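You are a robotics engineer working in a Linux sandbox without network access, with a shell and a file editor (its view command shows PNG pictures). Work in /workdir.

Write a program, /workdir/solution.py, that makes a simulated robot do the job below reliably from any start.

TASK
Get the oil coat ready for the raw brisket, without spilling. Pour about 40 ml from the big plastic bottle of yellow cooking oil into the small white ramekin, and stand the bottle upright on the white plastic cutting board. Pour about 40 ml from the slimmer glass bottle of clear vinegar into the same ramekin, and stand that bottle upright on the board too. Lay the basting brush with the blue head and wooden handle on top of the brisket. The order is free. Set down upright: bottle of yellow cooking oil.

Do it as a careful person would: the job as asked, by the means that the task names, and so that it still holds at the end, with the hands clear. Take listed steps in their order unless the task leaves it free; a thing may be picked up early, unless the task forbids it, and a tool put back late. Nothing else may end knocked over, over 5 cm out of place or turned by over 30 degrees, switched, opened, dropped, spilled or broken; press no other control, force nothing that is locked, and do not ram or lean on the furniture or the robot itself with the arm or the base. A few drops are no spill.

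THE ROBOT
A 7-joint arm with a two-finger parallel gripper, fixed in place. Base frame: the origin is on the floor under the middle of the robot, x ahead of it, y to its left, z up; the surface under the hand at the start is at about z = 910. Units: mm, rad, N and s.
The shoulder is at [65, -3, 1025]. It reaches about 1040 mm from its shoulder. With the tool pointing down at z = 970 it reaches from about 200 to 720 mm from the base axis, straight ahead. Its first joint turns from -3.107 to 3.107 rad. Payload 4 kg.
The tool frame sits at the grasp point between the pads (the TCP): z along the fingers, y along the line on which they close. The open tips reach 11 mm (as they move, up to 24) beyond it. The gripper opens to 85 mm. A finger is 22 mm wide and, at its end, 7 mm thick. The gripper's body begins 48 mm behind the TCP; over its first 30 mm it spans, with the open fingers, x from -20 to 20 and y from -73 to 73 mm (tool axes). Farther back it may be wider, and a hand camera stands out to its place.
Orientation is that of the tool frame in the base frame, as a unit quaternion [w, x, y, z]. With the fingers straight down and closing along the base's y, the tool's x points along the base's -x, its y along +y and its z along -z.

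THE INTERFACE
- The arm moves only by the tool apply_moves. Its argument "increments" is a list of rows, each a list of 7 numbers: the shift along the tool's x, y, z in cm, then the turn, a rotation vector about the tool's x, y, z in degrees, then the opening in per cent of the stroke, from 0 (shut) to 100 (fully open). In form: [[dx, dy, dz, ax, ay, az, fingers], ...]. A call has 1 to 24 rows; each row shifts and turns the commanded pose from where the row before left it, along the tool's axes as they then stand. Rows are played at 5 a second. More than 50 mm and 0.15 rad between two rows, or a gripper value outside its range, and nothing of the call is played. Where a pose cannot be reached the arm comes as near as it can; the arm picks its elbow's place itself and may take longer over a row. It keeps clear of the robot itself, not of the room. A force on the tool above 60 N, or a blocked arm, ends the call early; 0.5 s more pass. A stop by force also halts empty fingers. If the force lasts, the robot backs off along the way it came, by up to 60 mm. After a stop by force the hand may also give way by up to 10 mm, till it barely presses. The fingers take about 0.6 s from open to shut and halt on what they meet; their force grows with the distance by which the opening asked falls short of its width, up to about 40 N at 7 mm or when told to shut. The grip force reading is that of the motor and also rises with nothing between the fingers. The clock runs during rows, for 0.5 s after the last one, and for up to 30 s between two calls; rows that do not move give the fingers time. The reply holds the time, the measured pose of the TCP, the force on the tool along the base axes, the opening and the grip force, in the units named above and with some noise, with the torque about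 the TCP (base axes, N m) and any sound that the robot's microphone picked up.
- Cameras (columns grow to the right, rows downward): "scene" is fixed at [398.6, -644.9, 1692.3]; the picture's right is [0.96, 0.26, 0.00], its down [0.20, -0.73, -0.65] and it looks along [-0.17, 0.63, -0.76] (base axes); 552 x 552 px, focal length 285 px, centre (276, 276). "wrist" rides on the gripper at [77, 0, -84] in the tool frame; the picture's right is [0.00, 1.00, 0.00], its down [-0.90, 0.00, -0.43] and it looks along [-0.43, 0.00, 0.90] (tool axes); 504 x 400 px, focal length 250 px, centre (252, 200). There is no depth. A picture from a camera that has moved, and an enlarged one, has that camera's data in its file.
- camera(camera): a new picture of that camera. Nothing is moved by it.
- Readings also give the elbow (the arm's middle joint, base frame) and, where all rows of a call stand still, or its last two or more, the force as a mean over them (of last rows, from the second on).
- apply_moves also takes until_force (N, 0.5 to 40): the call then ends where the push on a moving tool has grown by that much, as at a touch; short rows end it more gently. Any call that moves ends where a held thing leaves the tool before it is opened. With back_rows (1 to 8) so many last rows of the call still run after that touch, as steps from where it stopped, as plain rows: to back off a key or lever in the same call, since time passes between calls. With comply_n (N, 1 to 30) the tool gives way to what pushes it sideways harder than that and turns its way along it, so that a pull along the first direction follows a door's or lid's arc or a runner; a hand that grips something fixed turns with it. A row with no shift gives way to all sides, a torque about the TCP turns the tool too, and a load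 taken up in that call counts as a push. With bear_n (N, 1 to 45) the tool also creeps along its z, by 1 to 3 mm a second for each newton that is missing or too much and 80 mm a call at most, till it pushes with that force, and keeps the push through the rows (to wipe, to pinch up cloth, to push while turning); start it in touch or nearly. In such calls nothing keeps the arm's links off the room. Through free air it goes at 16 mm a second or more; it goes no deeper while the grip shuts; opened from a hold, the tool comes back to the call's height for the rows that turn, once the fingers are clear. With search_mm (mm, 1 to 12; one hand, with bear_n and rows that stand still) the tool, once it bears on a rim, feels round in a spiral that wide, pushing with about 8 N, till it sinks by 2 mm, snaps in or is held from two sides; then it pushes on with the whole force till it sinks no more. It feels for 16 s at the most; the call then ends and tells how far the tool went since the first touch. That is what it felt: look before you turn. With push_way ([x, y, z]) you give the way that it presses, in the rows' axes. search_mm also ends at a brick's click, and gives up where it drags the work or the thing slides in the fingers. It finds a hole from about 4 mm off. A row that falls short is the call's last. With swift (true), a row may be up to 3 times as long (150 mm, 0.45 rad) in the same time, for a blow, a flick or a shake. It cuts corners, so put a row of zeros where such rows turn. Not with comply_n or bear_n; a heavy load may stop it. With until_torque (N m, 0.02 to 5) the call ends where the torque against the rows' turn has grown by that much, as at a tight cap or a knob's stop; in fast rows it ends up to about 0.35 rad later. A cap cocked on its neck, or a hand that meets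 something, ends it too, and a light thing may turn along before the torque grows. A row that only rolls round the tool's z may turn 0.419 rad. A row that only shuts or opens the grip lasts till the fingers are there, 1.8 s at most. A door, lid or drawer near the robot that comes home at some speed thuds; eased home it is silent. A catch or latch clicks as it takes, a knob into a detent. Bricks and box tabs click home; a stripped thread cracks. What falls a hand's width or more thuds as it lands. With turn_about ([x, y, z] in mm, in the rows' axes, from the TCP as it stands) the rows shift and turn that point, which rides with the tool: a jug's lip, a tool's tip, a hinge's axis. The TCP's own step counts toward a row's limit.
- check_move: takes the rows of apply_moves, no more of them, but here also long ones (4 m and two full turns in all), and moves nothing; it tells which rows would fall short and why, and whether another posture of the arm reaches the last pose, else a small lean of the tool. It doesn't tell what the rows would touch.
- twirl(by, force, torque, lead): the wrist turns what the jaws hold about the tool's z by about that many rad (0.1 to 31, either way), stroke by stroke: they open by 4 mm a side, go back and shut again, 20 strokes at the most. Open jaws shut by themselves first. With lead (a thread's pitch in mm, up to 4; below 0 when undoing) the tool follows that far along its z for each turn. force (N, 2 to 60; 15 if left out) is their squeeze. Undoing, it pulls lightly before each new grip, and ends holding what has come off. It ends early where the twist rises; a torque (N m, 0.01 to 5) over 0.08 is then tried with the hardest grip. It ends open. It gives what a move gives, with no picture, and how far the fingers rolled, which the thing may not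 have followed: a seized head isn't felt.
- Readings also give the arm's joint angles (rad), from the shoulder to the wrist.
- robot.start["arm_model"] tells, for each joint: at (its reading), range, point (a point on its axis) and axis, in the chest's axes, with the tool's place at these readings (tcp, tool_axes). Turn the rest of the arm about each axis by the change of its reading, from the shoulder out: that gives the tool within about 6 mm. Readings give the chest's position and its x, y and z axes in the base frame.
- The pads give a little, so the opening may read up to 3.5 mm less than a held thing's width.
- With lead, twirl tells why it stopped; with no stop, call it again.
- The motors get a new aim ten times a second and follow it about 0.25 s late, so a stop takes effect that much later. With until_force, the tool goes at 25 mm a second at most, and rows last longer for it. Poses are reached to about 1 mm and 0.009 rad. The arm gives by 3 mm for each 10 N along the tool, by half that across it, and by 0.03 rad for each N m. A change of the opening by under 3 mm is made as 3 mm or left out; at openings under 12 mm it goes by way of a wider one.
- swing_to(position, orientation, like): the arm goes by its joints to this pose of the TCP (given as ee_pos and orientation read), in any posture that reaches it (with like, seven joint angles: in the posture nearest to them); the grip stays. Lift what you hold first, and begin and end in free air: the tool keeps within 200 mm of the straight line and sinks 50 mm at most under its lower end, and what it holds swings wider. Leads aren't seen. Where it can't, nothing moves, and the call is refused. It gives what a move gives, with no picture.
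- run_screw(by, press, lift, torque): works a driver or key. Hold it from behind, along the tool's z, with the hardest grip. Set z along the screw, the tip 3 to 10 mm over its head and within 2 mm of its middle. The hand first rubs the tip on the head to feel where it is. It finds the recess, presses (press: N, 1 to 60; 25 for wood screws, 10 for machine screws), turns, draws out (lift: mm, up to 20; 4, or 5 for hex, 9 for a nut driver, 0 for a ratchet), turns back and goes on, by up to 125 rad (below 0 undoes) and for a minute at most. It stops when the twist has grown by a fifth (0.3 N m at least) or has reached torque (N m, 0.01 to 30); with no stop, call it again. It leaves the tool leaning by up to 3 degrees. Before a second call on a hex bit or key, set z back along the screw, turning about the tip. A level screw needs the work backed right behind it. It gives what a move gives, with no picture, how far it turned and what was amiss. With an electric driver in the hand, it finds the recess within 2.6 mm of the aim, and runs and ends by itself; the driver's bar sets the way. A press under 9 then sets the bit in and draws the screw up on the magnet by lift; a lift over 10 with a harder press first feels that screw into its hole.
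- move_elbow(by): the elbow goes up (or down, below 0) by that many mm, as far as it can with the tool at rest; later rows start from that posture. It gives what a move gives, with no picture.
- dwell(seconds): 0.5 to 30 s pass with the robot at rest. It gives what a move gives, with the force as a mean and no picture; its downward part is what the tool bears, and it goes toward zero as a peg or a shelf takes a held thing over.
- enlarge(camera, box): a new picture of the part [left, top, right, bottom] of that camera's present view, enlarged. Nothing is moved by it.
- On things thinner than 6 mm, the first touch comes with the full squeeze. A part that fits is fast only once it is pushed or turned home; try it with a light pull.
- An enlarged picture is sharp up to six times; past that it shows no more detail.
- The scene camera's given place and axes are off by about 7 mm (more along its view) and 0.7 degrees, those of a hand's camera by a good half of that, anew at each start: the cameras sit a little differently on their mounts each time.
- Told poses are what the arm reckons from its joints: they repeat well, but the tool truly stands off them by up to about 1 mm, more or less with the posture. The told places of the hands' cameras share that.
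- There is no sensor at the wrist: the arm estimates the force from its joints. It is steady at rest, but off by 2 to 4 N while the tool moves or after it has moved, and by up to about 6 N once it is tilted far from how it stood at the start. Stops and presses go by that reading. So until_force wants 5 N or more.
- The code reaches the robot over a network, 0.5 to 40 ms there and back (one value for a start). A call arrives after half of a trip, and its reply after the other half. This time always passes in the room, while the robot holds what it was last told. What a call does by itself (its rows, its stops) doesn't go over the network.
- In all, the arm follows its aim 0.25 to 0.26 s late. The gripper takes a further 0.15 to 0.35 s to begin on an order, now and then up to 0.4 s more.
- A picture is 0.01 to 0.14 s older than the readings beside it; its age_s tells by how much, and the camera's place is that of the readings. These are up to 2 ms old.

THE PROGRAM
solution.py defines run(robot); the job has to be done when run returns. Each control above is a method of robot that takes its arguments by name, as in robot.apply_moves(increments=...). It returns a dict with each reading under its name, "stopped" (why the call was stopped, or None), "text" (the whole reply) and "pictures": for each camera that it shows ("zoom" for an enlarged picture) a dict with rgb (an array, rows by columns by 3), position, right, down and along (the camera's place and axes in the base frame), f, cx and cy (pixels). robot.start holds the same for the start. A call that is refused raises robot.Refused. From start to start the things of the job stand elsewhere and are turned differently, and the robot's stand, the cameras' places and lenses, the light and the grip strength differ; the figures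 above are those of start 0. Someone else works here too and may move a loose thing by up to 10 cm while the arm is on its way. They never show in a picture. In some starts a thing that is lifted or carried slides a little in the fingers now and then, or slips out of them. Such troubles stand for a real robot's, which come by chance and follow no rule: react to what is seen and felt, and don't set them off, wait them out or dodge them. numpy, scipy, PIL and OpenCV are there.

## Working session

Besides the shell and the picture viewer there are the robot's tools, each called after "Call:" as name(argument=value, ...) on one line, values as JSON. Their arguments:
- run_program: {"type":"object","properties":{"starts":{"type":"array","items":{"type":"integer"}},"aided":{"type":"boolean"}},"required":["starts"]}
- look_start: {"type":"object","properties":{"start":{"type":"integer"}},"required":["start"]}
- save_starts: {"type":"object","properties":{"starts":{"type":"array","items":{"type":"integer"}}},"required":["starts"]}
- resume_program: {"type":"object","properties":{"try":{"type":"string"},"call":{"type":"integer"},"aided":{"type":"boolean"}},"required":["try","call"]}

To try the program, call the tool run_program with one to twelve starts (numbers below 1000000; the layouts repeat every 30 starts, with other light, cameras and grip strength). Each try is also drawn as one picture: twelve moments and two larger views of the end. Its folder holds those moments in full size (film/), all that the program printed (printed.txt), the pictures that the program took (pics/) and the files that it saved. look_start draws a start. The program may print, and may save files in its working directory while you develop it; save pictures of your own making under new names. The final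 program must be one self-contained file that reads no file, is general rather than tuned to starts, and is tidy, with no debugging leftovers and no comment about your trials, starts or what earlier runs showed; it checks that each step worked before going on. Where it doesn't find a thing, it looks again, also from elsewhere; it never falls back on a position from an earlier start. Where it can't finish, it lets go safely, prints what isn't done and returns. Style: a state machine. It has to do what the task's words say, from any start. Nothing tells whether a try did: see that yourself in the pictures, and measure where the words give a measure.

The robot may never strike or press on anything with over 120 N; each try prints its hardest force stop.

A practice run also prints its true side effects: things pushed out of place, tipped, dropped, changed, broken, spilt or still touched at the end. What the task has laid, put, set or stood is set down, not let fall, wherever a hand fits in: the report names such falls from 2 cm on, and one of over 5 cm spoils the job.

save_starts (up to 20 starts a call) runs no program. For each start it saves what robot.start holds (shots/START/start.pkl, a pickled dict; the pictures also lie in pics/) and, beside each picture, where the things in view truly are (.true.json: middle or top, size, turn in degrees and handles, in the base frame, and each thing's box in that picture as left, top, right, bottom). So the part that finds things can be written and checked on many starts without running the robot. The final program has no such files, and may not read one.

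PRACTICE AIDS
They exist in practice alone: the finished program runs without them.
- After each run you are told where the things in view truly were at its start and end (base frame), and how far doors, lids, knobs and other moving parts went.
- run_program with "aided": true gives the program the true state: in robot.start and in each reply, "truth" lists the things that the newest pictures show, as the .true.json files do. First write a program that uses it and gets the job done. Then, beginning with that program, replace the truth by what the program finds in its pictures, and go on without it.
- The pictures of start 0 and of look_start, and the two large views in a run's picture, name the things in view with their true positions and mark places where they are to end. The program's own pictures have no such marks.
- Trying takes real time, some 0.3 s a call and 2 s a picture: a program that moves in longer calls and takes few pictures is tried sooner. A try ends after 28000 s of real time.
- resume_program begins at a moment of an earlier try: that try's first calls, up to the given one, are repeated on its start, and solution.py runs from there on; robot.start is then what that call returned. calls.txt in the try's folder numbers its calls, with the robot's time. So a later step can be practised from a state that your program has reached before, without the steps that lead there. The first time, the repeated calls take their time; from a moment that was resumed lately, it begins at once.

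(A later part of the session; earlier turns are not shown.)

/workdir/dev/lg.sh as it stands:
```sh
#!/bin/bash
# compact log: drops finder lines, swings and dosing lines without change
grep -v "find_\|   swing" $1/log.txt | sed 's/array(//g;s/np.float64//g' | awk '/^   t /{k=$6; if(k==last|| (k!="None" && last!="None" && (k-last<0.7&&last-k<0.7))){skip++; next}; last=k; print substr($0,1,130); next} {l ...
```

```bash
cd /workdir; f(){ grep -v "   swing\|   t \|   ring \|find_\|errors\|mount\|== choose\|== survey\|== recover\|   grip " runs/030_start$1/log.txt | sed 's/array(//g;s/np.float64//g;s/bias \[[^]]*\]//' | cut -c1-170; }; echo 306; f 306 | awk '/== pick_brush/{v=1} v' | head -22;  f 306 | grep -B9 -A5 "Lost"; echo 320; f 320 | awk '/== pick_brush/{v=1} v' | head -12; f 320 | grep -B7 -A8 "!! pour"
```

```text
306
== pick_brush 445.9 cpu 84
   brush grip ([547.3, 277. , 933. ]), [0.0, 0.0, -1.0]) cpu 0.3
   touch [548.8 277.  936.7] [ 0.6 -0.3  0.8]
   fingers 0 gap 0.0 tcp [548.4 276.9 939.7] t 464.8
!! pick_brush Trouble("the fingers did not close on the brush's handle") 464.8
   fingers 100 gap 85.2 tcp [548.4 276.9 939.7] t 466.7
   TRUTH basting brush [550. 300. 916.] -> [579. 385. 916.] tilt 0 at 475.3
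== pick_brush 506.3 cpu 105
   brush grip ([575.7, 361. , 933. ]), [-0.0, 0.0, -1.0]) cpu 0.2
   fingers 0 gap 16.8 tcp [578.3 362.1 934.9] t 535.6
== lay_brush 538.2 cpu 105
   brush lay ([ 517.1, -218.3,  984.5]), [0.0, 0.0, -1.0]) cpu 0.0
   meat 0.33
   slide -2.0 true [22.  0. 19.] held [19.8  0.2 19.5]
   fingers 45.0 gap 38.9 tcp [ 517.4 -218.3  984.5] t 549.5
   fingers 100 gap 85.2 tcp [ 516.8 -218.2 1114.1] t 554.1
   TRUTH basting brush [ 538. -227. 1096.] -> [ 539. -228.  958.] tilt 1 at 557.7
!! grasp Slid('the vinegar did not come up with the hand') 172.2
   fingers 100 gap 85.2 tcp [ 356.5  246.9 1053.8] t 173.8
   TRUTH bottle of vinegar [ 357.  242. 1037.] -> [ 357.  243. 1026.] tilt 0 at 192.3
   pour az [80. 13.] 1 100.0 gap [25.6] legs 2 cpu 0.0
== grasp 224.5 cpu 50
   fingers 0 gap 65.3 tcp [ 356.6  246.9 1033.4] t 263.1
   hold ring [89.9  0.  -2. ] like 0.99/0.99 upright [-0. -0.]  gap 65.3 tilt 0.0 true ([-7.1, -0.2, -3.4]), 0) t 265.0
== pour 265.0 cpu 50
   pour az [80. 13.] 1 100.0 gap [25.6] legs 2 cpu 0.0
!! pour Lost('the held thing left the fingers') 267.8
   fingers 100 gap 85.2 tcp [ 344.4  220.1 1101.8] t 270.1
   TRUTH bottle of vinegar [ 356.  244. 1057.] -> [ 351.  244. 1026.] tilt 0 at 287.9
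   pour az [80. 13.] 1 100.0 gap [26.] legs 2 cpu 0.0
== grasp 319.9 cpu 78
   fingers 0 gap 65.3 tcp [ 351.5  248.  1034.1] t 364.2
320
== pick_brush 366.9 cpu 71
   brush grip ([682., 341., 934.]), [0.1, 0.02, -0.99]) cpu 0.3
   fingers 0 gap 0.0 tcp [679.9 341.2 934.8] t 383.2
!! pick_brush Trouble("the fingers did not close on the brush's handle") 383.2
   fingers 100 gap 85.2 tcp [679.9 341.1 935.6] t 385.1
   TRUTH basting brush [744. 350. 916.] -> [804. 316. 916.] tilt 0 at 393.6
== pick_brush 427.6 cpu 99
   brush grip ([744.5, 310.3, 935.1]), [0.25, 0.05, -0.97]) cpu 0.3
   fingers 0 gap 17.6 tcp [739.4 305.5 936.7] t 464.9
== lay_brush 467.6 cpu 100
   brush lay ([ 530.1, -150.7,  984.6]), [0.24, -0.09, -0.97]) cpu 0.0
   meat 0.57
   TRUTH bottle of cooking oil [ 495.  437. 1092.] -> [ 495.  437. 1064.] tilt 0 at 156.0
   pour az [80. 13.] 1 100.0 gap [34.1] legs 1 cpu 0.0
== grasp 156.0 cpu 29
   fingers 0 gap 65.2 tcp [ 392.1  258.9 1036.9] t 166.8
   hold ring [89.9  0.  -2. ] like 0.93/0.98 upright [-0. -0.]  gap 65.2 tilt 0.18 true ([-10.6,   0.2,  -5.1]), 1) t 168.4
== pour 168.4 cpu 29
   pour az [80. 13.] 1 100.0 gap [34.] legs 1 cpu 0.0
!! pour Slid("the vinegar's neck is not where it should be in the hand") 172.8
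== stand 172.8 cpu 30
   stand [380.6 669.2 921. ] 75.0 legs 2 cpu 0.4
   touch [ 381.5  671.1 1049.4] [-1.1 -1.7 -4.2]
   fingers 100.0 gap 85.2 tcp [ 381.5  671.1 1049.3] t 190.7
   TRUTH bottle of vinegar [ 381.  667. 1068.] -> [ 381.  666. 1037.] tilt 0 at 195.6
   pour az [-20.  13.] 1 100.0 gap [34.1] legs 3 cpu 1.6
== grasp 237.8 cpu 55
   fingers 0 gap 63.6 tcp [ 381.3  668.2 1047.2] t 278.8
```

```bash
cd /workdir; f(){ dev/lg.sh runs/030_start$1 | grep -v "   ring \|errors\|mount\|== choose\|== survey\|== recover\|   grip " | sed 's/bias \[[^]]*\]//' | cut -c1-150; }; echo 309; f 309 | head -62 | grep -v "fingers\|touch"; echo 321; f 321 | head -48 | grep -v "fingers\|touch"
```

```text
309
   pour az [70.  0.] 1 100.0 gap [21.] legs 3 cpu 0.1
== grasp 36.2 cpu 23
   hold ring [60.6  0.   3. ] like 0.96/0.94 upright [-0. -0.]  gap 82.5 tilt 0.0 true ([-67.6,   0. ,   2.6]), 0) t 85.0
== pour 85.0 cpu 24
   pour az [75.  0.] 1 100.0 gap [21.7] legs 3 cpu 0.1
   hold ring [60.6  0.   3. ] like 0.88/0.84 upright [-0. -0.]  gap 82.8 tilt 65.03 true ([-67. ,  -0.2,   2.9]), 65) t 90.6
   hold ring [60.6  0.   3. ] like 0.76/0.64 upright [-0. -0.]  gap 82.8 tilt 87.21 true ([-67.3,   0.4,   2.7]), 87) t 95.6
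   ramekin [-1.2  1.2  1.7] 1.0 vs truth [-1.6  0.4]
   t 97.2 tilt 86.97 ml None peak 0.11 gap 82.5 like 0.76/0.64 ram [-0.7 -1.9  1.7] 1.0
!! pour Trouble('the level in the ramekin cannot be read') 110.4
== stand 110.4 cpu 25
   hold ring [60.6  0.   3. ] like 0.88/0.83 upright [-0. -0.]  gap 82.5 tilt 65.05 true ([-67.4,   0.9,   3.4]), 65) t 110.4
   stand [450.3 538.4 921. ] 120.0 legs 3 cpu 0.9
   hold ring [60.6  0.   3. ] like 0.93/0.88 upright [-0. -0.]  gap 82.5 tilt 0.58 true ([-68. ,  -0.1,   3. ]), 0) t 119.5
   TRUTH bottle of cooking oil [ 449.  538. 1096.] -> [ 450.  538. 1064.] tilt 0 at 131.0
   pour az [70.  0.] 1 100.0 gap [21.] legs 2 cpu 0.6
== grasp 174.6 cpu 48
   hold ring [61.7  0.   3. ] like 0.98/0.97 upright [-0. -0.]  gap 82.5 tilt 0.0 true ([-67.8,   0.5,   7.6]), 0) t 218.2
== pour 218.2 cpu 49
   pour az [70.  0.] 1 100.0 gap [21.5] legs 3 cpu 0.5
   hold ring [61.7  0.   3. ] like 0.89/0.89 upright [-0. -0.]  gap 82.5 tilt 64.67 true ([-68.2,   0.2,   7.9]), 65) t 227.0
   hold ring [61.7  0.   3. ] like 0.77/0.68 upright [-0. -0.]  gap 82.5 tilt 87.19 true ([-67.9,   0.5,   7.1]), 87) t 232.1
   ramekin [-1.3  0.7  1.6] 1.0 vs truth [-1.6  0. ]
   t 233.6 tilt 87.11 ml None peak 0.13 gap 82.5 like 0.77/0.68 ram [-0.5 -1.4  1.5] 1.0
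!! pour Trouble('the level in the ramekin cannot be read') 246.9
== stand 246.9 cpu 51
   hold ring [61.7  0.   3. ] like 0.88/0.88 upright [-0. -0.]  gap 82.5 tilt 64.8 true ([-67.7,   0.3,   7.5]), 65) t 246.9
   stand [404.4 538.4 921. ] 125.0 legs 3 cpu 0.4
   hold ring [61.7  0.   3. ] like 0.84/0.83 upright [-0. -0.]  gap 82.1 tilt 0.49 true ([-68.6,   0.9,   7.7]), 0) t 257.2
   TRUTH bottle of cooking oil [ 400.  543. 1095.] -> [ 401.  542. 1064.] tilt 0 at 268.6
   pour az [70.  0.] 1 100.0 gap [21.] legs 3 cpu 0.0
== grasp 316.7 cpu 75
   hold ring [60.  0.  3.] like 0.97/0.97 upright [-0. -0.]  gap 81.5 tilt 0.0 true ([-69.6,   0.7,   8.1]), 0) t 364.0
== pour 364.0 cpu 76
   pour az [70.  0.] 1 100.0 gap [21.9] legs 3 cpu 0.1
   hold ring [60.9 -1.8  3.8] like 0.67/0.68 upright [-0.6  1.1]  gap 81.1 tilt 63.94 true ([-70.2,   1. ,   8.7]), 64) t 374.5
   hold ring [60.9 -1.8  3.8] like 0.78/0.66 upright [-0.6  1.1]  gap 81.1 tilt 87.01 true ([-70.3,   1.4,   8.1]), 87) t 380.0
   ramekin [-2.2  1.   0.9] 1.0 vs truth [-2.7  0.6]
   t 396.5 tilt 97.41 ml 11.84 peak 0.66 gap 81.1 like 0.78/0.66 ram [-0.5 -1.6  1.7] 0.99
   t 397.3 tilt 97.41 ml 18.24 peak 0.63 gap 81.1 like 0.78/0.66 ram [-0.5 -1.6  1.7] 1.0
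   t 398.1 tilt 97.41 ml 22.81 peak 0.81 gap 81.1 like 0.78/0.66 ram [-0.4 -1.6  1.7] 0.99
   t 399.0 tilt 97.41 ml 27.06 peak 0.77 gap 81.1 like 0.78/0.67 ram [-0.4 -1.6  1.7] 1.0
   t 399.8 tilt 97.41 ml 31.86 peak 0.84 gap 81.1 like 0.78/0.67 ram [-0.5 -1.5  1.6] 0.99
   t 400.6 tilt 97.41 ml 34.7 peak 0.85 gap 81.1 like 0.79/0.67 ram [-0.4 -1.6  1.7] 0.99
   t 404.0 tilt 92.27 ml 39.96 peak 1.0 gap 81.1 like 0.78/0.67 ram [-0.4 -1.7  1.6] 1.0
== stand 408.5 cpu 79
   hold ring [60.9 -1.8  3.8] like 0.95/0.94 upright [-0.6  1.1]  gap 81.1 tilt 65.26 true ([-70.1,   1.2,   7.9]), 65) t 408.5
   stand [495.6 591.9 921. ] 110.0 legs 2 cpu 0.5
   hold ring [60.9 -1.8  3.8] like 0.89/0.88 upright [-0.6  1.1]  gap 81.1 tilt 0.34 true ([-70.4,   1.2,   7.8]), 1) t 417.1
   TRUTH bottle of cooking oil [ 493.  598. 1095.] -> [ 493.  599. 1064.] tilt 0 at 429.2
321
   pour az [105.   4.] 1 112.0 gap [18.4] legs 2 cpu 0.0
== grasp 36.5 cpu 23
   hold ring [59.7  0.   3. ] like 0.93/0.91 upright [-0. -0.]  gap 82.5 tilt 0.08 true ([-69.3,  -1. ,   4.5]), 1) t 81.3
== pour 81.3 cpu 23
   pour az [105.   4.] 1 112.0 gap [17.5] legs 2 cpu 0.0
   hold ring [ 47.7 -13.    4.2] like 0.11/0.08 upright [-1.2  9.5]  gap 76.6 tilt 55.04 true ([-80.1,   9.9,   6. ]), 56) t 86.8
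!! pour Slid("the oil's neck is not where it should be in the hand") 97.4
== stand 97.4 cpu 25
   hold ring [ 41.9 -14.1   5.2] like 0.31/0.29 upright [-2.3 11.1]  gap 73.9 tilt 63.33 true ([-84.9,  12.6,   6.5]), 64) t 97.4
   stand [312.4 634.8 921. ] 125.0 legs 2 cpu 0.4
   hold ring [35.8 -8.5  2.1] like 0.24/0.34 upright [1.1 7.4]  gap 69.3 tilt 5.11 true ([-93.8,   9. ,   7. ]), 4) t 106.9
   hold ring [35.8 -8.5  2.1] like 0.86/0.86 upright [1.1 7.4]  gap 69.3 tilt 0.25 true ([-93.9,   9.3,   6.8]), 2) t 108.8
   TRUTH bottle of cooking oil [ 313.  638. 1094.] -> [ 316.  633. 1064.] tilt 0 at 119.7
   pour az [105.   4.] 1 112.0 gap [18.6] legs 2 cpu 0.0
== grasp 161.9 cpu 46
   hold ring [61.7  0.   3. ] like 0.95/0.94 upright [-0. -0.]  gap 82.5 tilt 0.0 true ([-68. ,  -0.6,   7.4]), 1) t 204.3
== pour 204.3 cpu 46
   pour az [105.   4.] 1 112.0 gap [17.9] legs 2 cpu 0.0
   hold ring [60.4 -5.7  1.4] like 0.25/0.22 upright [1.3 3.6]  gap 81.2 tilt 61.04 true ([-71.1,   3.8,   8.6]), 62) t 211.9
   hold ring [60.4 -5.7  1.4] like 0.72/0.68 upright [1.3 3.6]  gap 81.2 tilt 87.51 true ([-71.1,   3.7,   8.1]), 88) t 218.9
   ramekin [-0.8 -5.8 -0.2] 1.0 vs truth [ 3.8 -8.5]
   t 238.1 tilt 96.97 ml 13.77 peak 0.42 gap 81.2 like 0.69/0.64 ram [-1.1  0.8 -1.4] 0.98
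   t 239.3 tilt 97.03 ml 27.84 peak 0.56 gap 81.2 like 0.68/0.63 ram [-1.   0.7 -1.3] 0.99
   t 243.4 tilt 92.14 ml 47.14 peak 0.97 gap 81.2 like 0.68/0.63 ram [-0.8  0.6 -1.1] 1.0
== stand 248.7 cpu 58
   hold ring [60.4 -5.7  1.4] like 0.79/0.78 upright [1.3 3.6]  gap 81.2 tilt 65.18 true ([-71.2,   3.9,   7.9]), 65) t 248.7
   stand [362.4 845.6 921. ] 100.0 legs 2 cpu 0.4
   hold ring [50.3 -8.5  5.1] like 0.12/0.13 upright [-1.9  6.1]  gap 77.2 tilt 3.99 true ([-79.5,   5.8,   9.3]), 2) t 257.3
   hold ring [50.3 -8.5  5.1] like 0.93/0.94 upright [-1.9  6.1]  gap 77.2 tilt 0.57 true ([-79.6,   6.2,   8.9]), 2) t 259.2
   TRUTH bottle of cooking oil [ 363.  852. 1093.] -> [ 359.  854. 1064.] tilt 0 at 272.2
   pour az [-35.  13.] 1 100.0 gap [29.4] legs 2 cpu 0.0
== grasp 272.2 cpu 59
   TRUTH bottle of vinegar [ 568.  494. 1026.] -> [ 570.  489. 1027.] tilt 2 at 288.9
   hold ring [89.2  0.  -2. ] like 0.79/0.79 upright [-0. -0.]  gap 65.3 tilt 0.0 true ([-12.4,  -0.5,   1.2]), 1) t 290.8
== pour 290.8 cpu 60
   pour az [-35.  13.] 1 100.0 gap [28.9] legs 1 cpu 0.0
   hold ring [89.2  0.  -2. ] like 0.77/0.73 upright [-0. -0.]  gap 65.3 tilt 51.63 true ([-11.8,   1.2,   0.6]), 52) t 295.7
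   hold ring [89.  -5.1  1. ] like 0.59/0.56 upright [-2.   3.3]  gap 64.4 tilt 71.12 true ([-12.1,   1.6,   1.8]), 74) t 300.7
```

```bash
cd /workdir; ls; ls runs | tail -5; wc -l src/*; cat dev/build.sh
```

```text
__pycache__
dev
pics
runs
shots
solution.py
src
start0
030_start315
030_start317
030_start320
030_start321
030_start327
  126 src/a_head.py
  469 src/b_plan.py
  110 src/c_arm.py
  107 src/d_view.py
  415 src/e_find.py
  573 src/f_job.py
 1800 total
#!/bin/bash
cd /workdir; python3 - "$@" <<'P'
import sys
parts=[open(f'src/{n}.py').read().strip('\n') for n in ('a_head','b_plan','c_arm','d_view','e_find','f_job')]
s='\n\n\n'.join(parts)+'\n'
for extra in sys.argv[1:]: s+=open(f'dev/{extra}.py').read()
open('solution.py','w').write(s)
P
python3 -m py_compile solution.py && wc -l solution.py
```

```bash
cd /workdir; cat src/a_head.py src/b_plan.py
```

```text
"""Pours oil and vinegar into the ramekin, stands both bottles on the board and lays the brush on the brisket.

All lengths are mm in the base frame, and all angles are rad unless a name says otherwise.
"""
import time
from collections import Counter
from contextlib import contextmanager
from dataclasses import dataclass
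from enum import Enum, auto
from itertools import product

import cv2
import numpy as np
from scipy import ndimage, optimize
from scipy.sparse import csgraph
from scipy.spatial.transform import Rotation

COUNTER = 910.0
UP = np.array([0.0, 0.0, 1.0])
STROKE = 85.0
BACK_OFF = 95.0             # of the TCP from a bottle before it closes in
TIP_REACH = 23.0            # of nearly shut fingers beyond the TCP

BOARD_SIZE, BOARD_THICKNESS = np.array([380.0, 260.0]), 11.0
RAMEKIN_RADIUS, RAMEKIN_HEIGHT = 44.5, 46.0
RAMEKIN_FLOOR, RAMEKIN_BORE, ML_PER_MM = 7.3, 37.5, 4.3
BRUSH_LENGTH = 206.0
BRUSH_HEAD, BRUSH_HANDLE = np.array([54, 32, 74]), np.array([150, 14, -29])     # length, width, place along the brush
DOSE_ML = 40.0


@dataclass(frozen=True)
class Bottle:
    """The shape of a bottle, and how it is held and tipped. Heights count from its foot, tilts are degrees."""
    name: str
    height: float
    tiers: tuple            # (radius, top) of the stacked cylinders that enclose it
    ring_height: float      # the coloured ring on its neck
    ring_size: tuple        # its radius and width
    neck_width: float
    grip_height: float
    grip_width: float
    grip_short: float       # the TCP stops this far short of its axis
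    come_down: float        # the open fingers pass this much above the grip
    hinges: tuple           # how far below the TCP it turns in the fingers: sideways, and to and fro
    sag: float              # how far it may hang back in the fingers when tipped
    ready_tilt: float       # safe anywhere
    dry_tilt: float         # from here on it may pour
    usual_tilt: float
    last_tilt: float
    tilt_steps: tuple       # till it runs, and while it runs
    pitches: tuple          # (downward pitch of the pouring hand, its cost)

    def spheres(self):
        """Spheres (height, y, z, radius) that fill it."""
        radius = self.tiers[0][0]
        spheres = [(8, y, z, 8) for y, z, _ in circle((0, 0), radius - 8, 0, 10)]
        for height in np.arange(radius, self.height, 30.0):
            spheres.append((height, 0, 0, next(r for r, top in self.tiers if top - r / 2 > height or top == self.height)))
        return np.array(spheres, float)


OIL = Bottle(name="oil", height=286.0, tiers=((54, 205), (43, 235), (30, 260), (18, 286)), ring_height=274.0,
             ring_size=(15.5, 4.5), neck_width=29.0, grip_height=210.0, grip_width=82.0, grip_short=3.0,
             come_down=36.0, hinges=(30.0, 11.0), sag=8.0, ready_tilt=65.0, dry_tilt=87.0, usual_tilt=97.0,
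             last_tilt=116.0, tilt_steps=(0.65, 0.3), pitches=((0, 0.0), (8, 1.0), (18, 3.0), (30, 6.0)))
VINEGAR = Bottle(name="vinegar", height=233.0, tiers=((33, 155), (25, 180), (16, 233)), ring_height=217.0,
                 ring_size=(15.5, 7.0), neck_width=26.0, grip_height=127.0, grip_width=65.0, grip_short=-2.0,
                 come_down=0.0, hinges=(0.0, 0.0), sag=1.0, ready_tilt=52.0, dry_tilt=74.0, usual_tilt=84.0,
                 last_tilt=102.0, tilt_steps=(0.5, 0.25), pitches=((13, 0.0), (21, 1.5), (30, 4.0)))


class Trouble(Exception):
    """A step did not work out."""


# ---------------------------------------------------------------- geometry

def unit(v):
    return np.asarray(v, float) / np.linalg.norm(v)


def wrap(angle, period=2 * np.pi):
    return (angle + period / 2) % period - period / 2


def heading(azimuth):
    return np.stack([np.cos(azimuth), np.sin(azimuth), np.zeros_like(azimuth, dtype=float)], -1)


def turn(axis, angle):
    """Rotation matrices about one coordinate axis (0, 1 or 2)."""
    angle = np.asarray(angle, float)
    i, j = (axis + 1) % 3, (axis + 2) % 3
    out = np.zeros(angle.shape + (3, 3))
    out[..., axis, axis] = 1
    out[..., i, i] = out[..., j, j] = np.cos(angle)
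    out[..., j, i], out[..., i, j] = np.sin(angle), -np.sin(angle)
    return out


def hand_axes(azimuth, pitch=0.0, roll=0.0):
    """The tool pointing along an azimuth with its camera on top, pitched down, then rolled about the fingers."""
    level = np.array([[0.0, 0.0, 1.0], [0.0, -1.0, 0.0], [1.0, 0.0, 0.0]])
    return turn(2, azimuth) @ turn(1, pitch) @ level @ turn(2, roll)


def circle(centre, radius, z, count=48):
    return np.array([centre[0], centre[1], z]) + radius * heading(np.arange(count) * 2 * np.pi / count)


def segment_distance(points, a, b):
    along = b - a
    share = np.clip(((points - a) * along).sum(-1) / (along * along).sum(-1), 0, 1)
    return np.linalg.norm(points - a - share[..., None] * along, axis=-1)


def meeting_point(sights, z):
    """The point nearest to lines of sight (origin, direction), with a slight pull toward a height."""
    pulls = [(z * UP, 0.15 * np.outer(UP, UP))] + [(origin, np.eye(3) - np.outer(way, way)) for origin, way in sights]
    return np.linalg.solve(sum(pull for _, pull in pulls), sum(pull @ origin for origin, pull in pulls))


def on_board(board, places, margin=0.0):
    local = (places - board[:2]) @ turn(2, board[2])[:2, :2]
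    return np.all(np.abs(local) < BOARD_SIZE / 2 - margin, axis=-1)
# ---------------------------------------------------------------- the robot's shape and the room

class Kinematics:
    """The arm as shoulder, elbow and wrist; its inverse keeps the elbow up."""

    def __init__(self, start):
        model = start["arm_model"]
        points = np.array(model["point"] + [model["tcp"]]) + start["chest position"]
        self.shoulder = np.array([points[0, 0], points[0, 1], points[1, 2]])
        self.upper, self.fore, self.hand = np.linalg.norm(points[[3, 5, 7]] - points[[1, 3, 5]], axis=1)
        self.low, self.high = np.array(model["range"]).T

    def forward(self, q):
        """TCP, tool axes and elbow for rows of joint angles."""
        upper = turn(2, q[:, 0]) @ turn(1, q[:, 1])
        fore = upper @ turn(2, -q[:, 2]) @ turn(1, q[:, 3])
        axes = fore @ turn(2, -q[:, 4]) @ turn(1, q[:, 5]) @ turn(2, np.pi - q[:, 6])
        elbow = self.shoulder + self.upper * upper[:, :, 2]
        return elbow + self.fore * fore[:, :, 2] + self.hand * axes[:, :, 2], axes, elbow

    def inverse(self, tcp, axes, bend):
        """Joint angles for poses, with the wrist bent down (1) or up (-1). Out of reach gives a straight elbow."""
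        reach = tcp - self.hand * axes[:, :, 2] - self.shoulder
        span = np.linalg.norm(reach, axis=1)
        q = np.zeros((len(reach), 7))
        q[:, 0] = np.arctan2(reach[:, 1], reach[:, 0])
        q[:, 3] = np.arccos(np.clip((span ** 2 - self.upper ** 2 - self.fore ** 2) / (2 * self.upper * self.fore), -1, 1))
        q[:, 1] = np.arccos(reach[:, 2] / span) - np.arctan2(self.fore * np.sin(q[:, 3]),
                                                             self.upper + self.fore * np.cos(q[:, 3]))
        rest = (turn(2, q[:, 0]) @ turn(1, q[:, 1] + q[:, 3])).transpose(0, 2, 1) @ axes @ turn(2, np.pi)
        q[:, 5] = bend * np.arccos(np.clip(rest[:, 2, 2], -1, 1))
        q[:, 4] = -np.arctan2(bend * rest[:, 1, 2], bend * rest[:, 0, 2])
        q[:, 6] = -np.arctan2(bend * rest[:, 2, 1], -bend * rest[:, 2, 0])
        return q

    def slack(self, q):
        """How far the nearest joint is from its end, or the elbow from being stretched."""
        return np.minimum(np.minimum(q - self.low, self.high - q).min(1), q[:, 3] - 0.25)


def hand_spheres(gap):
    """Spheres (x, y, z, radius; tool frame) round the wrist, the gripper and its cameras."""
    half = gap / 2
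    spheres = [(0, 0, z, 46) for z in (-310, -265, -220, -175, -130)] + [(0, 0, -88, 40), (77, 0, -92, 27)]
    for side in (-1, 1):
        spheres += [(58, side * 25, -160, 28), (0, side * (36 + half / 5), -72, 28),
                    (0, side * (20 + half * 0.8), -38, 19), (0, side * (half + 6), -12, 14),
                    (0, side * (half + 3), 12 - half / 4, 12)]
    return np.array(spheres, float)


def raised(state, height):
    return state + [0, 0, height, 0, 0, 0]


def advanced(state, distance):
    return state + [*(distance * heading(state[3])), 0, 0, 0]


def standing(hold, foot, azimuth):
    """The hand state in which the held bottle stands straight with its foot at a place."""
    angles = azimuth, *hold.upright()
    return np.array([*(foot - hand_axes(*angles) @ hold.point(0)), *angles])


class SideHold:
    """A bottle held from the side by a level hand. It may slide and turn in the fingers; its ring shows how."""
    OPEN_GAP = STROKE

    def __init__(self, bottle):
        self.bottle, self.width, self.come_down, self.bend = bottle, bottle.grip_width, bottle.come_down, -1
        self.ring = np.array([bottle.ring_height - bottle.grip_height, 0.0, bottle.grip_short])     # in the tool frame
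        self.bias = np.zeros(3)     # how far off the camera saw the ring while the bottle still stood
        self.view = None            # the picture in which the ring was last placed

    def axis(self, ring=None):
        """Up the bottle, in the tool frame."""
        x, y, z = self.ring if ring is None else ring
        return unit([1.0, y / (x + self.bottle.hinges[0]), (z - self.bottle.grip_short) / (x + self.bottle.hinges[1])])

    def upright(self, ring=None):
        """The hand's pitch and roll at which the bottle stands straight."""
        x, y, z = self.axis(ring)
        return -np.arcsin(z), -np.arctan2(y, x)

    def frame(self, ring=None):
        """The bottle's axes in the tool frame, x up the bottle."""
        return hand_axes(0.0, *self.upright(ring)).T @ hand_axes(0.0)

    def point(self, height):
        return self.ring + (height - self.bottle.ring_height) * self.axis()

    def sag(self):
        """How much further it may yet hang back."""
        return max(0.02, np.radians(self.bottle.sag) - abs(self.axis()[1]))

    def spheres(self):
        """Spheres round the hand and the bottle, wherever it may yet sag."""
        spheres = self.bottle.spheres()
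        spheres[:, :3] = self.point(0) + spheres[:, :3] @ self.frame().T
        sag = np.outer(np.minimum(spheres[:, 0], 0), [0, self.sag(), 0, 0])
        return np.vstack([hand_spheres(self.width), spheres + sag, spheres - sag])

    def approach(self, foot, azimuth):
        """Hand states: a look from above, the stand-off, halfway, round the bottle, and down to the grip."""
        bottle = self.bottle
        grip = advanced(np.array([*(foot + bottle.grip_height * UP), azimuth, 0.0, 0.0]), -bottle.grip_short)
        over = raised(grip, self.come_down)
        look = raised(advanced(grip, -BACK_OFF), bottle.height + 40 - bottle.grip_height)
        return np.array([look, advanced(over, -BACK_OFF), advanced(over, -BACK_OFF / 2), over, grip])


class NeckHold:
    """A bottle that hangs by its ring from a hand that slants down. It can be moved so, but not poured from."""
    OPEN_GAP = 70.0
    RING = np.array([-4.0, 0.0, 13.0])      # in the tool frame
    SLANTS = (45, 1), (58, 1), (25, -1)     # pitch in degrees, and the wrist's bend

    def __init__(self, bottle, pitch_deg, bend):
        self.pitch, self.bend = np.radians(pitch_deg), bend
        self.bottle, self.width, self.come_down = bottle, bottle.neck_width, 0.0

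    def upright(self):
        return self.pitch, 0.0

    def point(self, height):
        return self.RING + (height - self.bottle.ring_height) * hand_axes(0.0, self.pitch)[2]

    def spheres(self):
        spheres = self.bottle.spheres()
        spheres[:, :3] = self.point(0) + spheres[:, 2::-1] @ hand_axes(0.0, self.pitch)
        return np.vstack([hand_spheres(self.OPEN_GAP), spheres])

    def approach(self, foot, azimuth):
        """Hand states: a first look, a closer one, and round the neck."""
        grip = standing(self, foot, azimuth)
        return np.array([raised(advanced(grip, -110.0), 30.0), raised(advanced(grip, -50.0), 10.0), grip])


class Room:
    """What the arm has to keep clear of: the counter, a height map of the clutter, and the job's things."""
    CELL = 10.0
    CORNER = np.array([-400.0, -900.0, COUNTER])
    SHAPE = (150, 200, 52)
    MAST = np.array([[-58.0, 168.0, 700.0], [-50.0, 168.0, 1800.0]])
    HEAD = np.array([[-20.0, 168.0, 1520.0], [-20.0, 168.0, 1700.0]])

    def __init__(self, kinematics):
        self.kin = kinematics
        self.things = {}
        self.set_clutter(np.zeros(self.SHAPE[:2]))

    def set_clutter(self, heights):
        self.heights = heights
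        solid = np.arange(self.SHAPE[2]) * self.CELL < np.maximum(heights + self.CELL / 2, 1)[:, :, None]
        self.field = ndimage.distance_transform_edt(~solid).astype(np.float32) * self.CELL

    def set_thing(self, name, foot, tiers):
        self.things[name] = [(foot[0], foot[1], radius, foot[2] + top) for radius, top in tiers]

    @contextmanager
    def supposing(self, name, foot, tiers):
        """For a while, a thing stands elsewhere, or with no foot is gone."""
        things = self.things
        self.things = {key: value for key, value in things.items() if key != name}
        if foot is not None:
            self.set_thing(name, foot, tiers)
        yield
        self.things = things

    def distance(self, points, without=()):
        index = np.moveaxis((points - self.CORNER) / self.CELL, -1, 0)
        out = ndimage.map_coordinates(self.field, index, order=1, mode="nearest")
        for name, tiers in self.things.items():
            if name not in without:
                off = np.hypot(points[..., 0] - tiers[0][0], points[..., 1] - tiers[0][1])
                for _, _, radius, top in tiers:
                    out = np.minimum(out, np.hypot(np.maximum(off - radius, 0), np.maximum(points[..., 2] - top, 0)))
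        return out

    def clearance(self, q, spheres, without=()):
        """The least gap round the arm and the given tool spheres in each posture; negative at a joint's end."""
        kin = self.kin
        tcp, axes, elbow = kin.forward(q)
        wrist = tcp - kin.hand * axes[:, :, 2]
        share = np.linspace(0.15, 1, 6)[None, :, None]
        links = np.concatenate([kin.shoulder + share * (elbow - kin.shoulder)[:, None],
                                elbow[:, None] + share * (wrist - elbow)[:, None]], 1)
        tool = tcp[:, None] + spheres[:, :3] @ axes.transpose(0, 2, 1)
        points = np.concatenate([links, tool], 1)
        radii = np.concatenate([np.full(links.shape[1], 48.0), spheres[:, 3]])
        gap = np.minimum(self.distance(points, without), segment_distance(points, *self.MAST) - 32)
        gap = (np.minimum(gap, segment_distance(points, *self.HEAD) - 95) - radii).min(1)
        own = np.minimum(segment_distance(tool, kin.shoulder - 300 * UP, kin.shoulder),
                         segment_distance(tool, kin.shoulder, elbow[:, None]))
< truncated lines 322-326 >
...---------------------------------------- planning

def between(a, b, scale, step=15.0):
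    """States on the straight line from a to b, about a step apart."""
    count = max(2, int(np.linalg.norm((b - a) * scale) / step) + 2)
    return a + np.linspace(0, 1, count)[:, None] * (b - a)


def find_route(start, goal, vias, clearance, scale, margin):
    """The shortest chain of straight legs over the vias that keeps the margin, or as much of it as its ends allow."""
    ends = clearance(np.array([start, goal]))
    nodes = np.vstack([start, goal, vias[clearance(vias) > margin + 5]])
    cost = np.linalg.norm((nodes[:, None] - nodes[None]) * scale, axis=2) + 40.0
    checked = set()
    for _ in range(400):
        _, before = csgraph.dijkstra(cost, indices=0, return_predecessors=True)
        if before[1] < 0:
            return None
        chain = [1]
        while chain[-1] != 0:
            chain.append(before[chain[-1]])
        for leg in zip(chain, chain[1:]):
            if leg in checked:
                continue
            states = between(nodes[leg[0]], nodes[leg[1]], scale)
            near = [end - 2 + 0.1 * np.maximum(np.linalg.norm((states - node) * scale, axis=1) - 30, 0)
                    for end, node in zip(ends, nodes)]
            if np.any(clearance(states) < np.minimum(margin, np.minimum(*near))):
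                cost[leg] = cost[leg[::-1]] = np.inf
                break
            checked.add(leg)
        else:
            return nodes[chain[::-1]]
    return None


def varied(costs, places, apart, count):
    """Indices of up to so many of the cheapest options, no two of them at about the same place."""
    costs, places = np.array(costs, float), np.reshape(places, (len(costs), -1))
    for _ in range(count):
        if np.any(costs < np.inf):
            index = costs.argmin()
            yield index
            costs[np.linalg.norm(places - places[index], axis=1) < apart] = np.inf


def poses_of(states):
    """TCPs and tool axes for rows of hand states (x, y, z, azimuth, pitch, roll)."""
    return states[:, :3], hand_axes(*states[:, 3:].T)


@dataclass
class Pour:
    """A way of tipping a bottle over the ramekin by rolling the hand."""
    THROW = 10.0            # how far the stream lands beyond the lip
    hold: SideHold
    target: np.ndarray      # the ramekin's middle
    azimuth: float
    pitch: float
    side: int
    height: float           # of the TCP over the counter

    def angles(self, tilts_deg):
        """The hand's azimuth, pitch and roll for the bottle's tilts. It pitches late, as the liquid runs forward."""
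        bottle, (x, y, z) = self.hold.bottle, self.hold.axis()
        pitch = self.pitch * np.interp(tilts_deg, (bottle.ready_tilt, bottle.dry_tilt), (0.0, 1.0))
        roll = np.arccos((np.cos(np.radians(tilts_deg)) + z * np.sin(pitch)) / (np.hypot(x, y) * np.cos(pitch)))
        return np.column_stack(np.broadcast_arrays(self.azimuth, pitch, self.side * roll - np.arctan2(y, x)))

    def states(self, tilts_deg):
        """Hand states for the bottle's tilts. The TCP stays put, except to keep the foot and the wrist off the counter."""
        hold, bottle = self.hold, self.hold.bottle
        angles = self.angles(np.r_[bottle.usual_tilt, tilts_deg])
        axes = hand_axes(*angles.T)
        x, y, _ = self.target - axes[0] @ hold.point(bottle.height) - self.THROW * unit(axes[0] @ hold.axis())
        hang = (bottle.tiers[0][0] + bottle.grip_height * hold.sag()) * np.sin(np.radians(tilts_deg)) - axes[1:, 2] @ hold.point(0)
        z = COUNTER + self.height + np.maximum(hang - 75, 200 * (np.sin(self.pitch) - np.sin(angles[1:, 1])))
        return np.column_stack([np.full(len(z), x), np.full(len(z), y), z, angles[1:]])

    def way_in(self, beyond=()):
        """Hand states from a little above the ready tilt down to the dry tilt, and on to any tilts beyond it."""
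        bottle = self.hold.bottle
        states = self.states(np.r_[bottle.ready_tilt, np.linspace(bottle.ready_tilt, bottle.dry_tilt, 4), beyond])
        states[0, 2] += 25.0
        return states

    def entry(self):
        return self.way_in()[0]


class Planner:
    """Chooses grips, pours and standing places, and the routes between them."""
    JOINT_SCALE = np.array([600.0, 600.0, 400.0, 500.0, 250.0, 300.0, 100.0])
    STATE_SCALE = np.array([1.0, 1.0, 1.0, 250.0, 300.0, 250.0])
    AZIMUTHS = np.radians(np.arange(-150.0, 200.0, 5.0))
    EASY = 4.0              # the cost up to which a grip or a pour has ample room
    LIFT = 30.0
    RISE = 60.0
    HOVER = 130.0

    def __init__(self, kinematics, room):
        self.kin, self.room = kinematics, room
        self.random = np.random.default_rng(0)
        self.slides = Counter()

    def joints(self, states, hold):
        return self.kin.inverse(*poses_of(np.atleast_2d(states)), hold.bend)

    def clearance(self, states, hold, spheres):
        """Clearance of hand states at a bottle, which also shun the wrist's singular, straight posture."""
        q = self.joints(states.reshape(-1, 6), hold)
        gap = np.minimum(self.room.clearance(q, spheres, [hold.bottle.name]), 400 * (np.abs(q[:, 5]) - 0.1))
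        return gap.reshape(states.shape[:-1])

    def swing_route(self, start, goal, spheres, without=()):
        """Postures to swing through."""
        for margin, count in ((35.0, 0), (35.0, 150), (20.0, 250), (10.0, 400)):
            blend = self.random.uniform(0, 1, (count, 1)).round() * 0.8 + self.random.uniform(0, 0.2, (count, 1))
            vias = start + blend * (goal - start) + self.random.normal(0, 0.3, (count, 7)) * [1, 1, 0.2, 1, 1, 1.5, 0.5]
            vias[:, [1, 3]] -= self.random.uniform(0, 0.45, (count, 2))
            route = find_route(start, goal, np.vstack([vias, goal]), lambda q: self.room.clearance(q, spheres, without),
                               self.JOINT_SCALE, margin)
            if route is not None:
                return route
        return None

    def carry_route(self, start, goal, hold):
        """Hand states that bring a bottle from start to goal, tipped no further than at either end."""
        spheres = hold.spheres()
        corners = [raised(np.r_[end[:4], tipped[4:]], height)
                   for end, tipped, height in product((start, goal), (start, goal), (40, 90, 160, 240))]
        for margin, count in ((25.0, 0), (25.0, 300), (20.0, 600), (12.0, 900)):
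            vias = start + self.random.uniform(0, 1, (count, 1)) * (goal - start)
            vias[:, 4:] = start[4:] + self.random.uniform(-0.3, 1.3, (count, 1)).clip(0, 1) * (goal - start)[4:]
            vias[:, :4] += self.random.normal(0, 1, (count, 4)) * [90, 90, 0, 0.45] * self.random.uniform(0, 1.4, (count, 1))
            vias[:, 2] += self.random.uniform(0, 1, count) ** 2 * count / 2.5
            route = find_route(start, goal, np.vstack([vias, corners]), lambda states: self.clearance(states, hold, spheres),
                               self.STATE_SCALE, margin)
            if route is not None:
                return route
        return None

    def grip_clearance(self, hold, foot):
        """For each azimuth, the room for the open hand to come to a standing bottle and lift it."""
        states = np.array([hold.approach(foot, azimuth) for azimuth in self.AZIMUTHS])
        states = np.concatenate([states, (states[:, :1] + states[:, 1:2]) / 2, raised(states[:, -1:], self.RISE)], 1)
        return self.clearance(states, hold, hand_spheres(hold.OPEN_GAP)).min(1)

    def pour_clearance(self, pours):
        hold = pours[0].hold
        states = np.array([pour.way_in(hold.bottle.usual_tilt + np.array([-4, 2, 8])) for pour in pours])
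        return self.clearance(states, hold, hold.spheres()).min(1)

    def pours(self, hold, target, sides=(-1, 1)):
        """(cost, pour) for the ways of pouring that have room.

        A higher hand pitches more, to keep the ramekin in sight. Pitch costs more once the bottle has slid.
        """
        found = []
        for pitch_deg, pitch_cost in hold.bottle.pitches:
            pours = [Pour(hold, target, azimuth, np.radians(pitch_deg + (height - 100) / 3), side, height)
                     for azimuth, side, height in product(self.AZIMUTHS, sides, (100.0, 112.0, 124.0))]
            pitch_cost += self.slides[hold.bottle] * pitch_deg / 15
            found += [(30 / (gap - 2) + (pour.height - 100) / 12 + pitch_cost, pour)
                      for pour, gap in zip(pours, self.pour_clearance(pours)) if gap > 6]
        return found

    def travel(self, hold, states, others):
        """Costs for going from each of some hand states to each of others."""
        return 0.6 * np.abs(self.joints(states, hold)[:, None] - self.joints(others, hold))[..., [0, 4]].sum(-1)

    def pour_route(self, start, hold, pours):
        """The best of the (cost, pour) options that can be reached from a hand state, and the route to it."""
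        if pours:
            entries = np.array([pour.entry() for _, pour in pours])
            for index in varied(self.travel(hold, start, entries)[0] + [cost for cost, _ in pours], entries[:, 3:], 0.4, 5):
                route = self.carry_route(start, entries[index], hold)
                if route is not None:
                    return pours[index][1], route
        return None, None

    def grip(self, hold, foot, faces, most_cost, onward):
        """The azimuth to take a bottle from, or None: with room round the hand, square to flat faces, and a way on.

        onward is the ramekin's foot for a side hold, and the spots to stand the bottle on for a neck hold.
        """
        gaps = self.grip_clearance(hold, foot)
        lifted = np.array([raised(hold.approach(foot, azimuth)[-1], self.LIFT) for azimuth in self.AZIMUTHS])
        costs = np.where(gaps > max(7, 48 / most_cost), 48 / np.maximum(gaps, 1), np.inf)
        if faces is not None:
            askew = np.abs(wrap(self.AZIMUTHS - faces, np.pi / 2))
            costs += np.where(askew < 0.2, (askew / 0.12) ** 2, np.inf)
        if isinstance(hold, NeckHold):
            costs += 0.3 * np.abs(self.joints(lifted, hold)[:, 4])
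        else:
            onward = [(cost, pour) for cost, pour in self.pours(hold, onward) if cost < most_cost]
            if not onward:
                return None
            entries = np.array([pour.entry() for _, pour in onward])
            costs += (self.travel(hold, lifted, entries) + [cost for cost, _ in onward]).min(1)
        route = self.stand_route if isinstance(hold, NeckHold) else self.pour_route
        for index in varied(costs, self.AZIMUTHS, 0.3, 4):
            if route(lifted[index], hold, onward)[1] is not None:
                return self.AZIMUTHS[index]
        return None

    def stand_route(self, start, hold, spots):
        """The best of the (cost, foot) spots at which a level hand has room round the bottle, and the route to over it."""
        costs, goals = [], []
        square = np.abs(wrap(self.AZIMUTHS[:, None] - self.AZIMUTHS, np.pi / 2)) < 0.01
        for cost, foot in spots:
            gaps = self.grip_clearance(SideHold(hold.bottle), foot)
            if isinstance(hold, NeckHold):
                gaps = (square * gaps).max(1)
            states = np.array([standing(hold, foot + self.LIFT * UP, azimuth) for azimuth in self.AZIMUTHS])
            fits = np.min([gaps, self.grip_clearance(hold, foot), self.clearance(states, hold, hold.spheres())], 0) > 12
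            costs.extend(np.where(fits, cost + 60 / np.maximum(gaps, 1) + self.travel(hold, start, states)[0], np.inf))
            goals.extend(states)
        for index in varied(costs, goals * self.STATE_SCALE, 120.0, 6):
            route = self.carry_route(start, goals[index], hold)
            if route is not None:
                return spots[index // len(self.AZIMUTHS)][1], route
        return None, None

    def hover(self, tcp, axes, share=1.0):
        """A pose some share of the hovering height above another. Far out, the hand leans back to reach it."""
        outward = (tcp - self.kin.shoulder) * [1, 1, 0]
        lean = share * np.interp(np.linalg.norm(outward), (560, 680), (0.0, 0.3))
        axes = Rotation.from_rotvec(lean * unit(np.cross(outward, UP))).as_matrix() @ axes
        return tcp - share * self.HOVER * axes[:, 2], axes

    def top_joints(self, tcp, axes):
        """Postures, with the wrist bent down, on the way from hovering over a pose to the pose itself."""
        tcps, all_axes = zip(*[self.hover(tcp, axes, share) for share in np.linspace(1, 0, 5)])
        return self.kin.inverse(np.array(tcps), np.array(all_axes), 1)

    def top_cost(self, tcp, axes):
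        """A cost for coming down to a pose with the finger tips near a surface."""
        spheres = hand_spheres(STROKE / 2)
        joints = self.top_joints(tcp, axes)
        gap = self.room.clearance(joints, spheres[spheres[:, 2] < -50]).min()
        return 40 / gap if gap > 8 and np.ptp(joints, axis=0).max() < 1 else np.inf

    def brush_grip(self, brush, support, board):
        """The TCP and tool axes that take the brush by its handle, leaning no more than the reach demands."""
        options = []
        for along, flip, pitch_deg, lean_deg in product((-20, -5, -40, -60), (0, np.pi),
                                                        (90, 84, 96, 75, 105, 60, 120, 48), (0, -5, 5, -12, 12)):
            pitch, lean = np.radians([pitch_deg, lean_deg])
            axes = turn(2, brush[2] + flip) @ turn(0, lean) @ hand_axes(0.0, pitch)
            tips = np.array([*brush[:2], support]) + along * heading(brush[2])
            dip = 11 * abs(axes[2, 0]) + 16 * abs(axes[2, 1])
            tcp = tips + dip * UP - TIP_REACH * axes[:, 2]
            corners = tips + np.array(list(product((-16, 16), (-28, 28), (0,)))) @ turn(2, brush[2]).T
            astride = np.any(on_board(board, corners[:, :2]) != on_board(board, tips[:2]))
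            cost = abs(along + 20) / 40 + abs(pitch_deg - 90) / 7 + abs(lean_deg) / 2.5 + 5 * astride
            options.append((cost + self.top_cost(tcp, axes), tcp, axes))
        cost, tcp, axes = min(options, key=lambda option: option[0])
        return (tcp, axes) if cost < np.inf else None

    def brush_lay(self, grip, brush, support, brisket, top, joints):
        """The TCP and tool axes that put the brush in the same grip on the middle of the brisket, best along it."""
        options = []
        for flip, askew in product((0, np.pi), np.radians([0, -15, 15, -30, 30, -50, 50, 90])):
            spin = turn(2, brisket[2] + flip + askew - brush[2])
            tcp, axes = [*brisket[:2], top] + spin @ (grip[0] - [*brush[:2], support]), spin @ grip[1]
            winding = 0.2 * np.abs(self.top_joints(tcp, axes)[0] - joints).max()
            options.append((3 * askew ** 2 + winding + self.top_cost(tcp, axes), tcp, axes))
        cost, tcp, axes = min(options, key=lambda option: option[0])
        return (tcp, axes) if cost < np.inf else None
```

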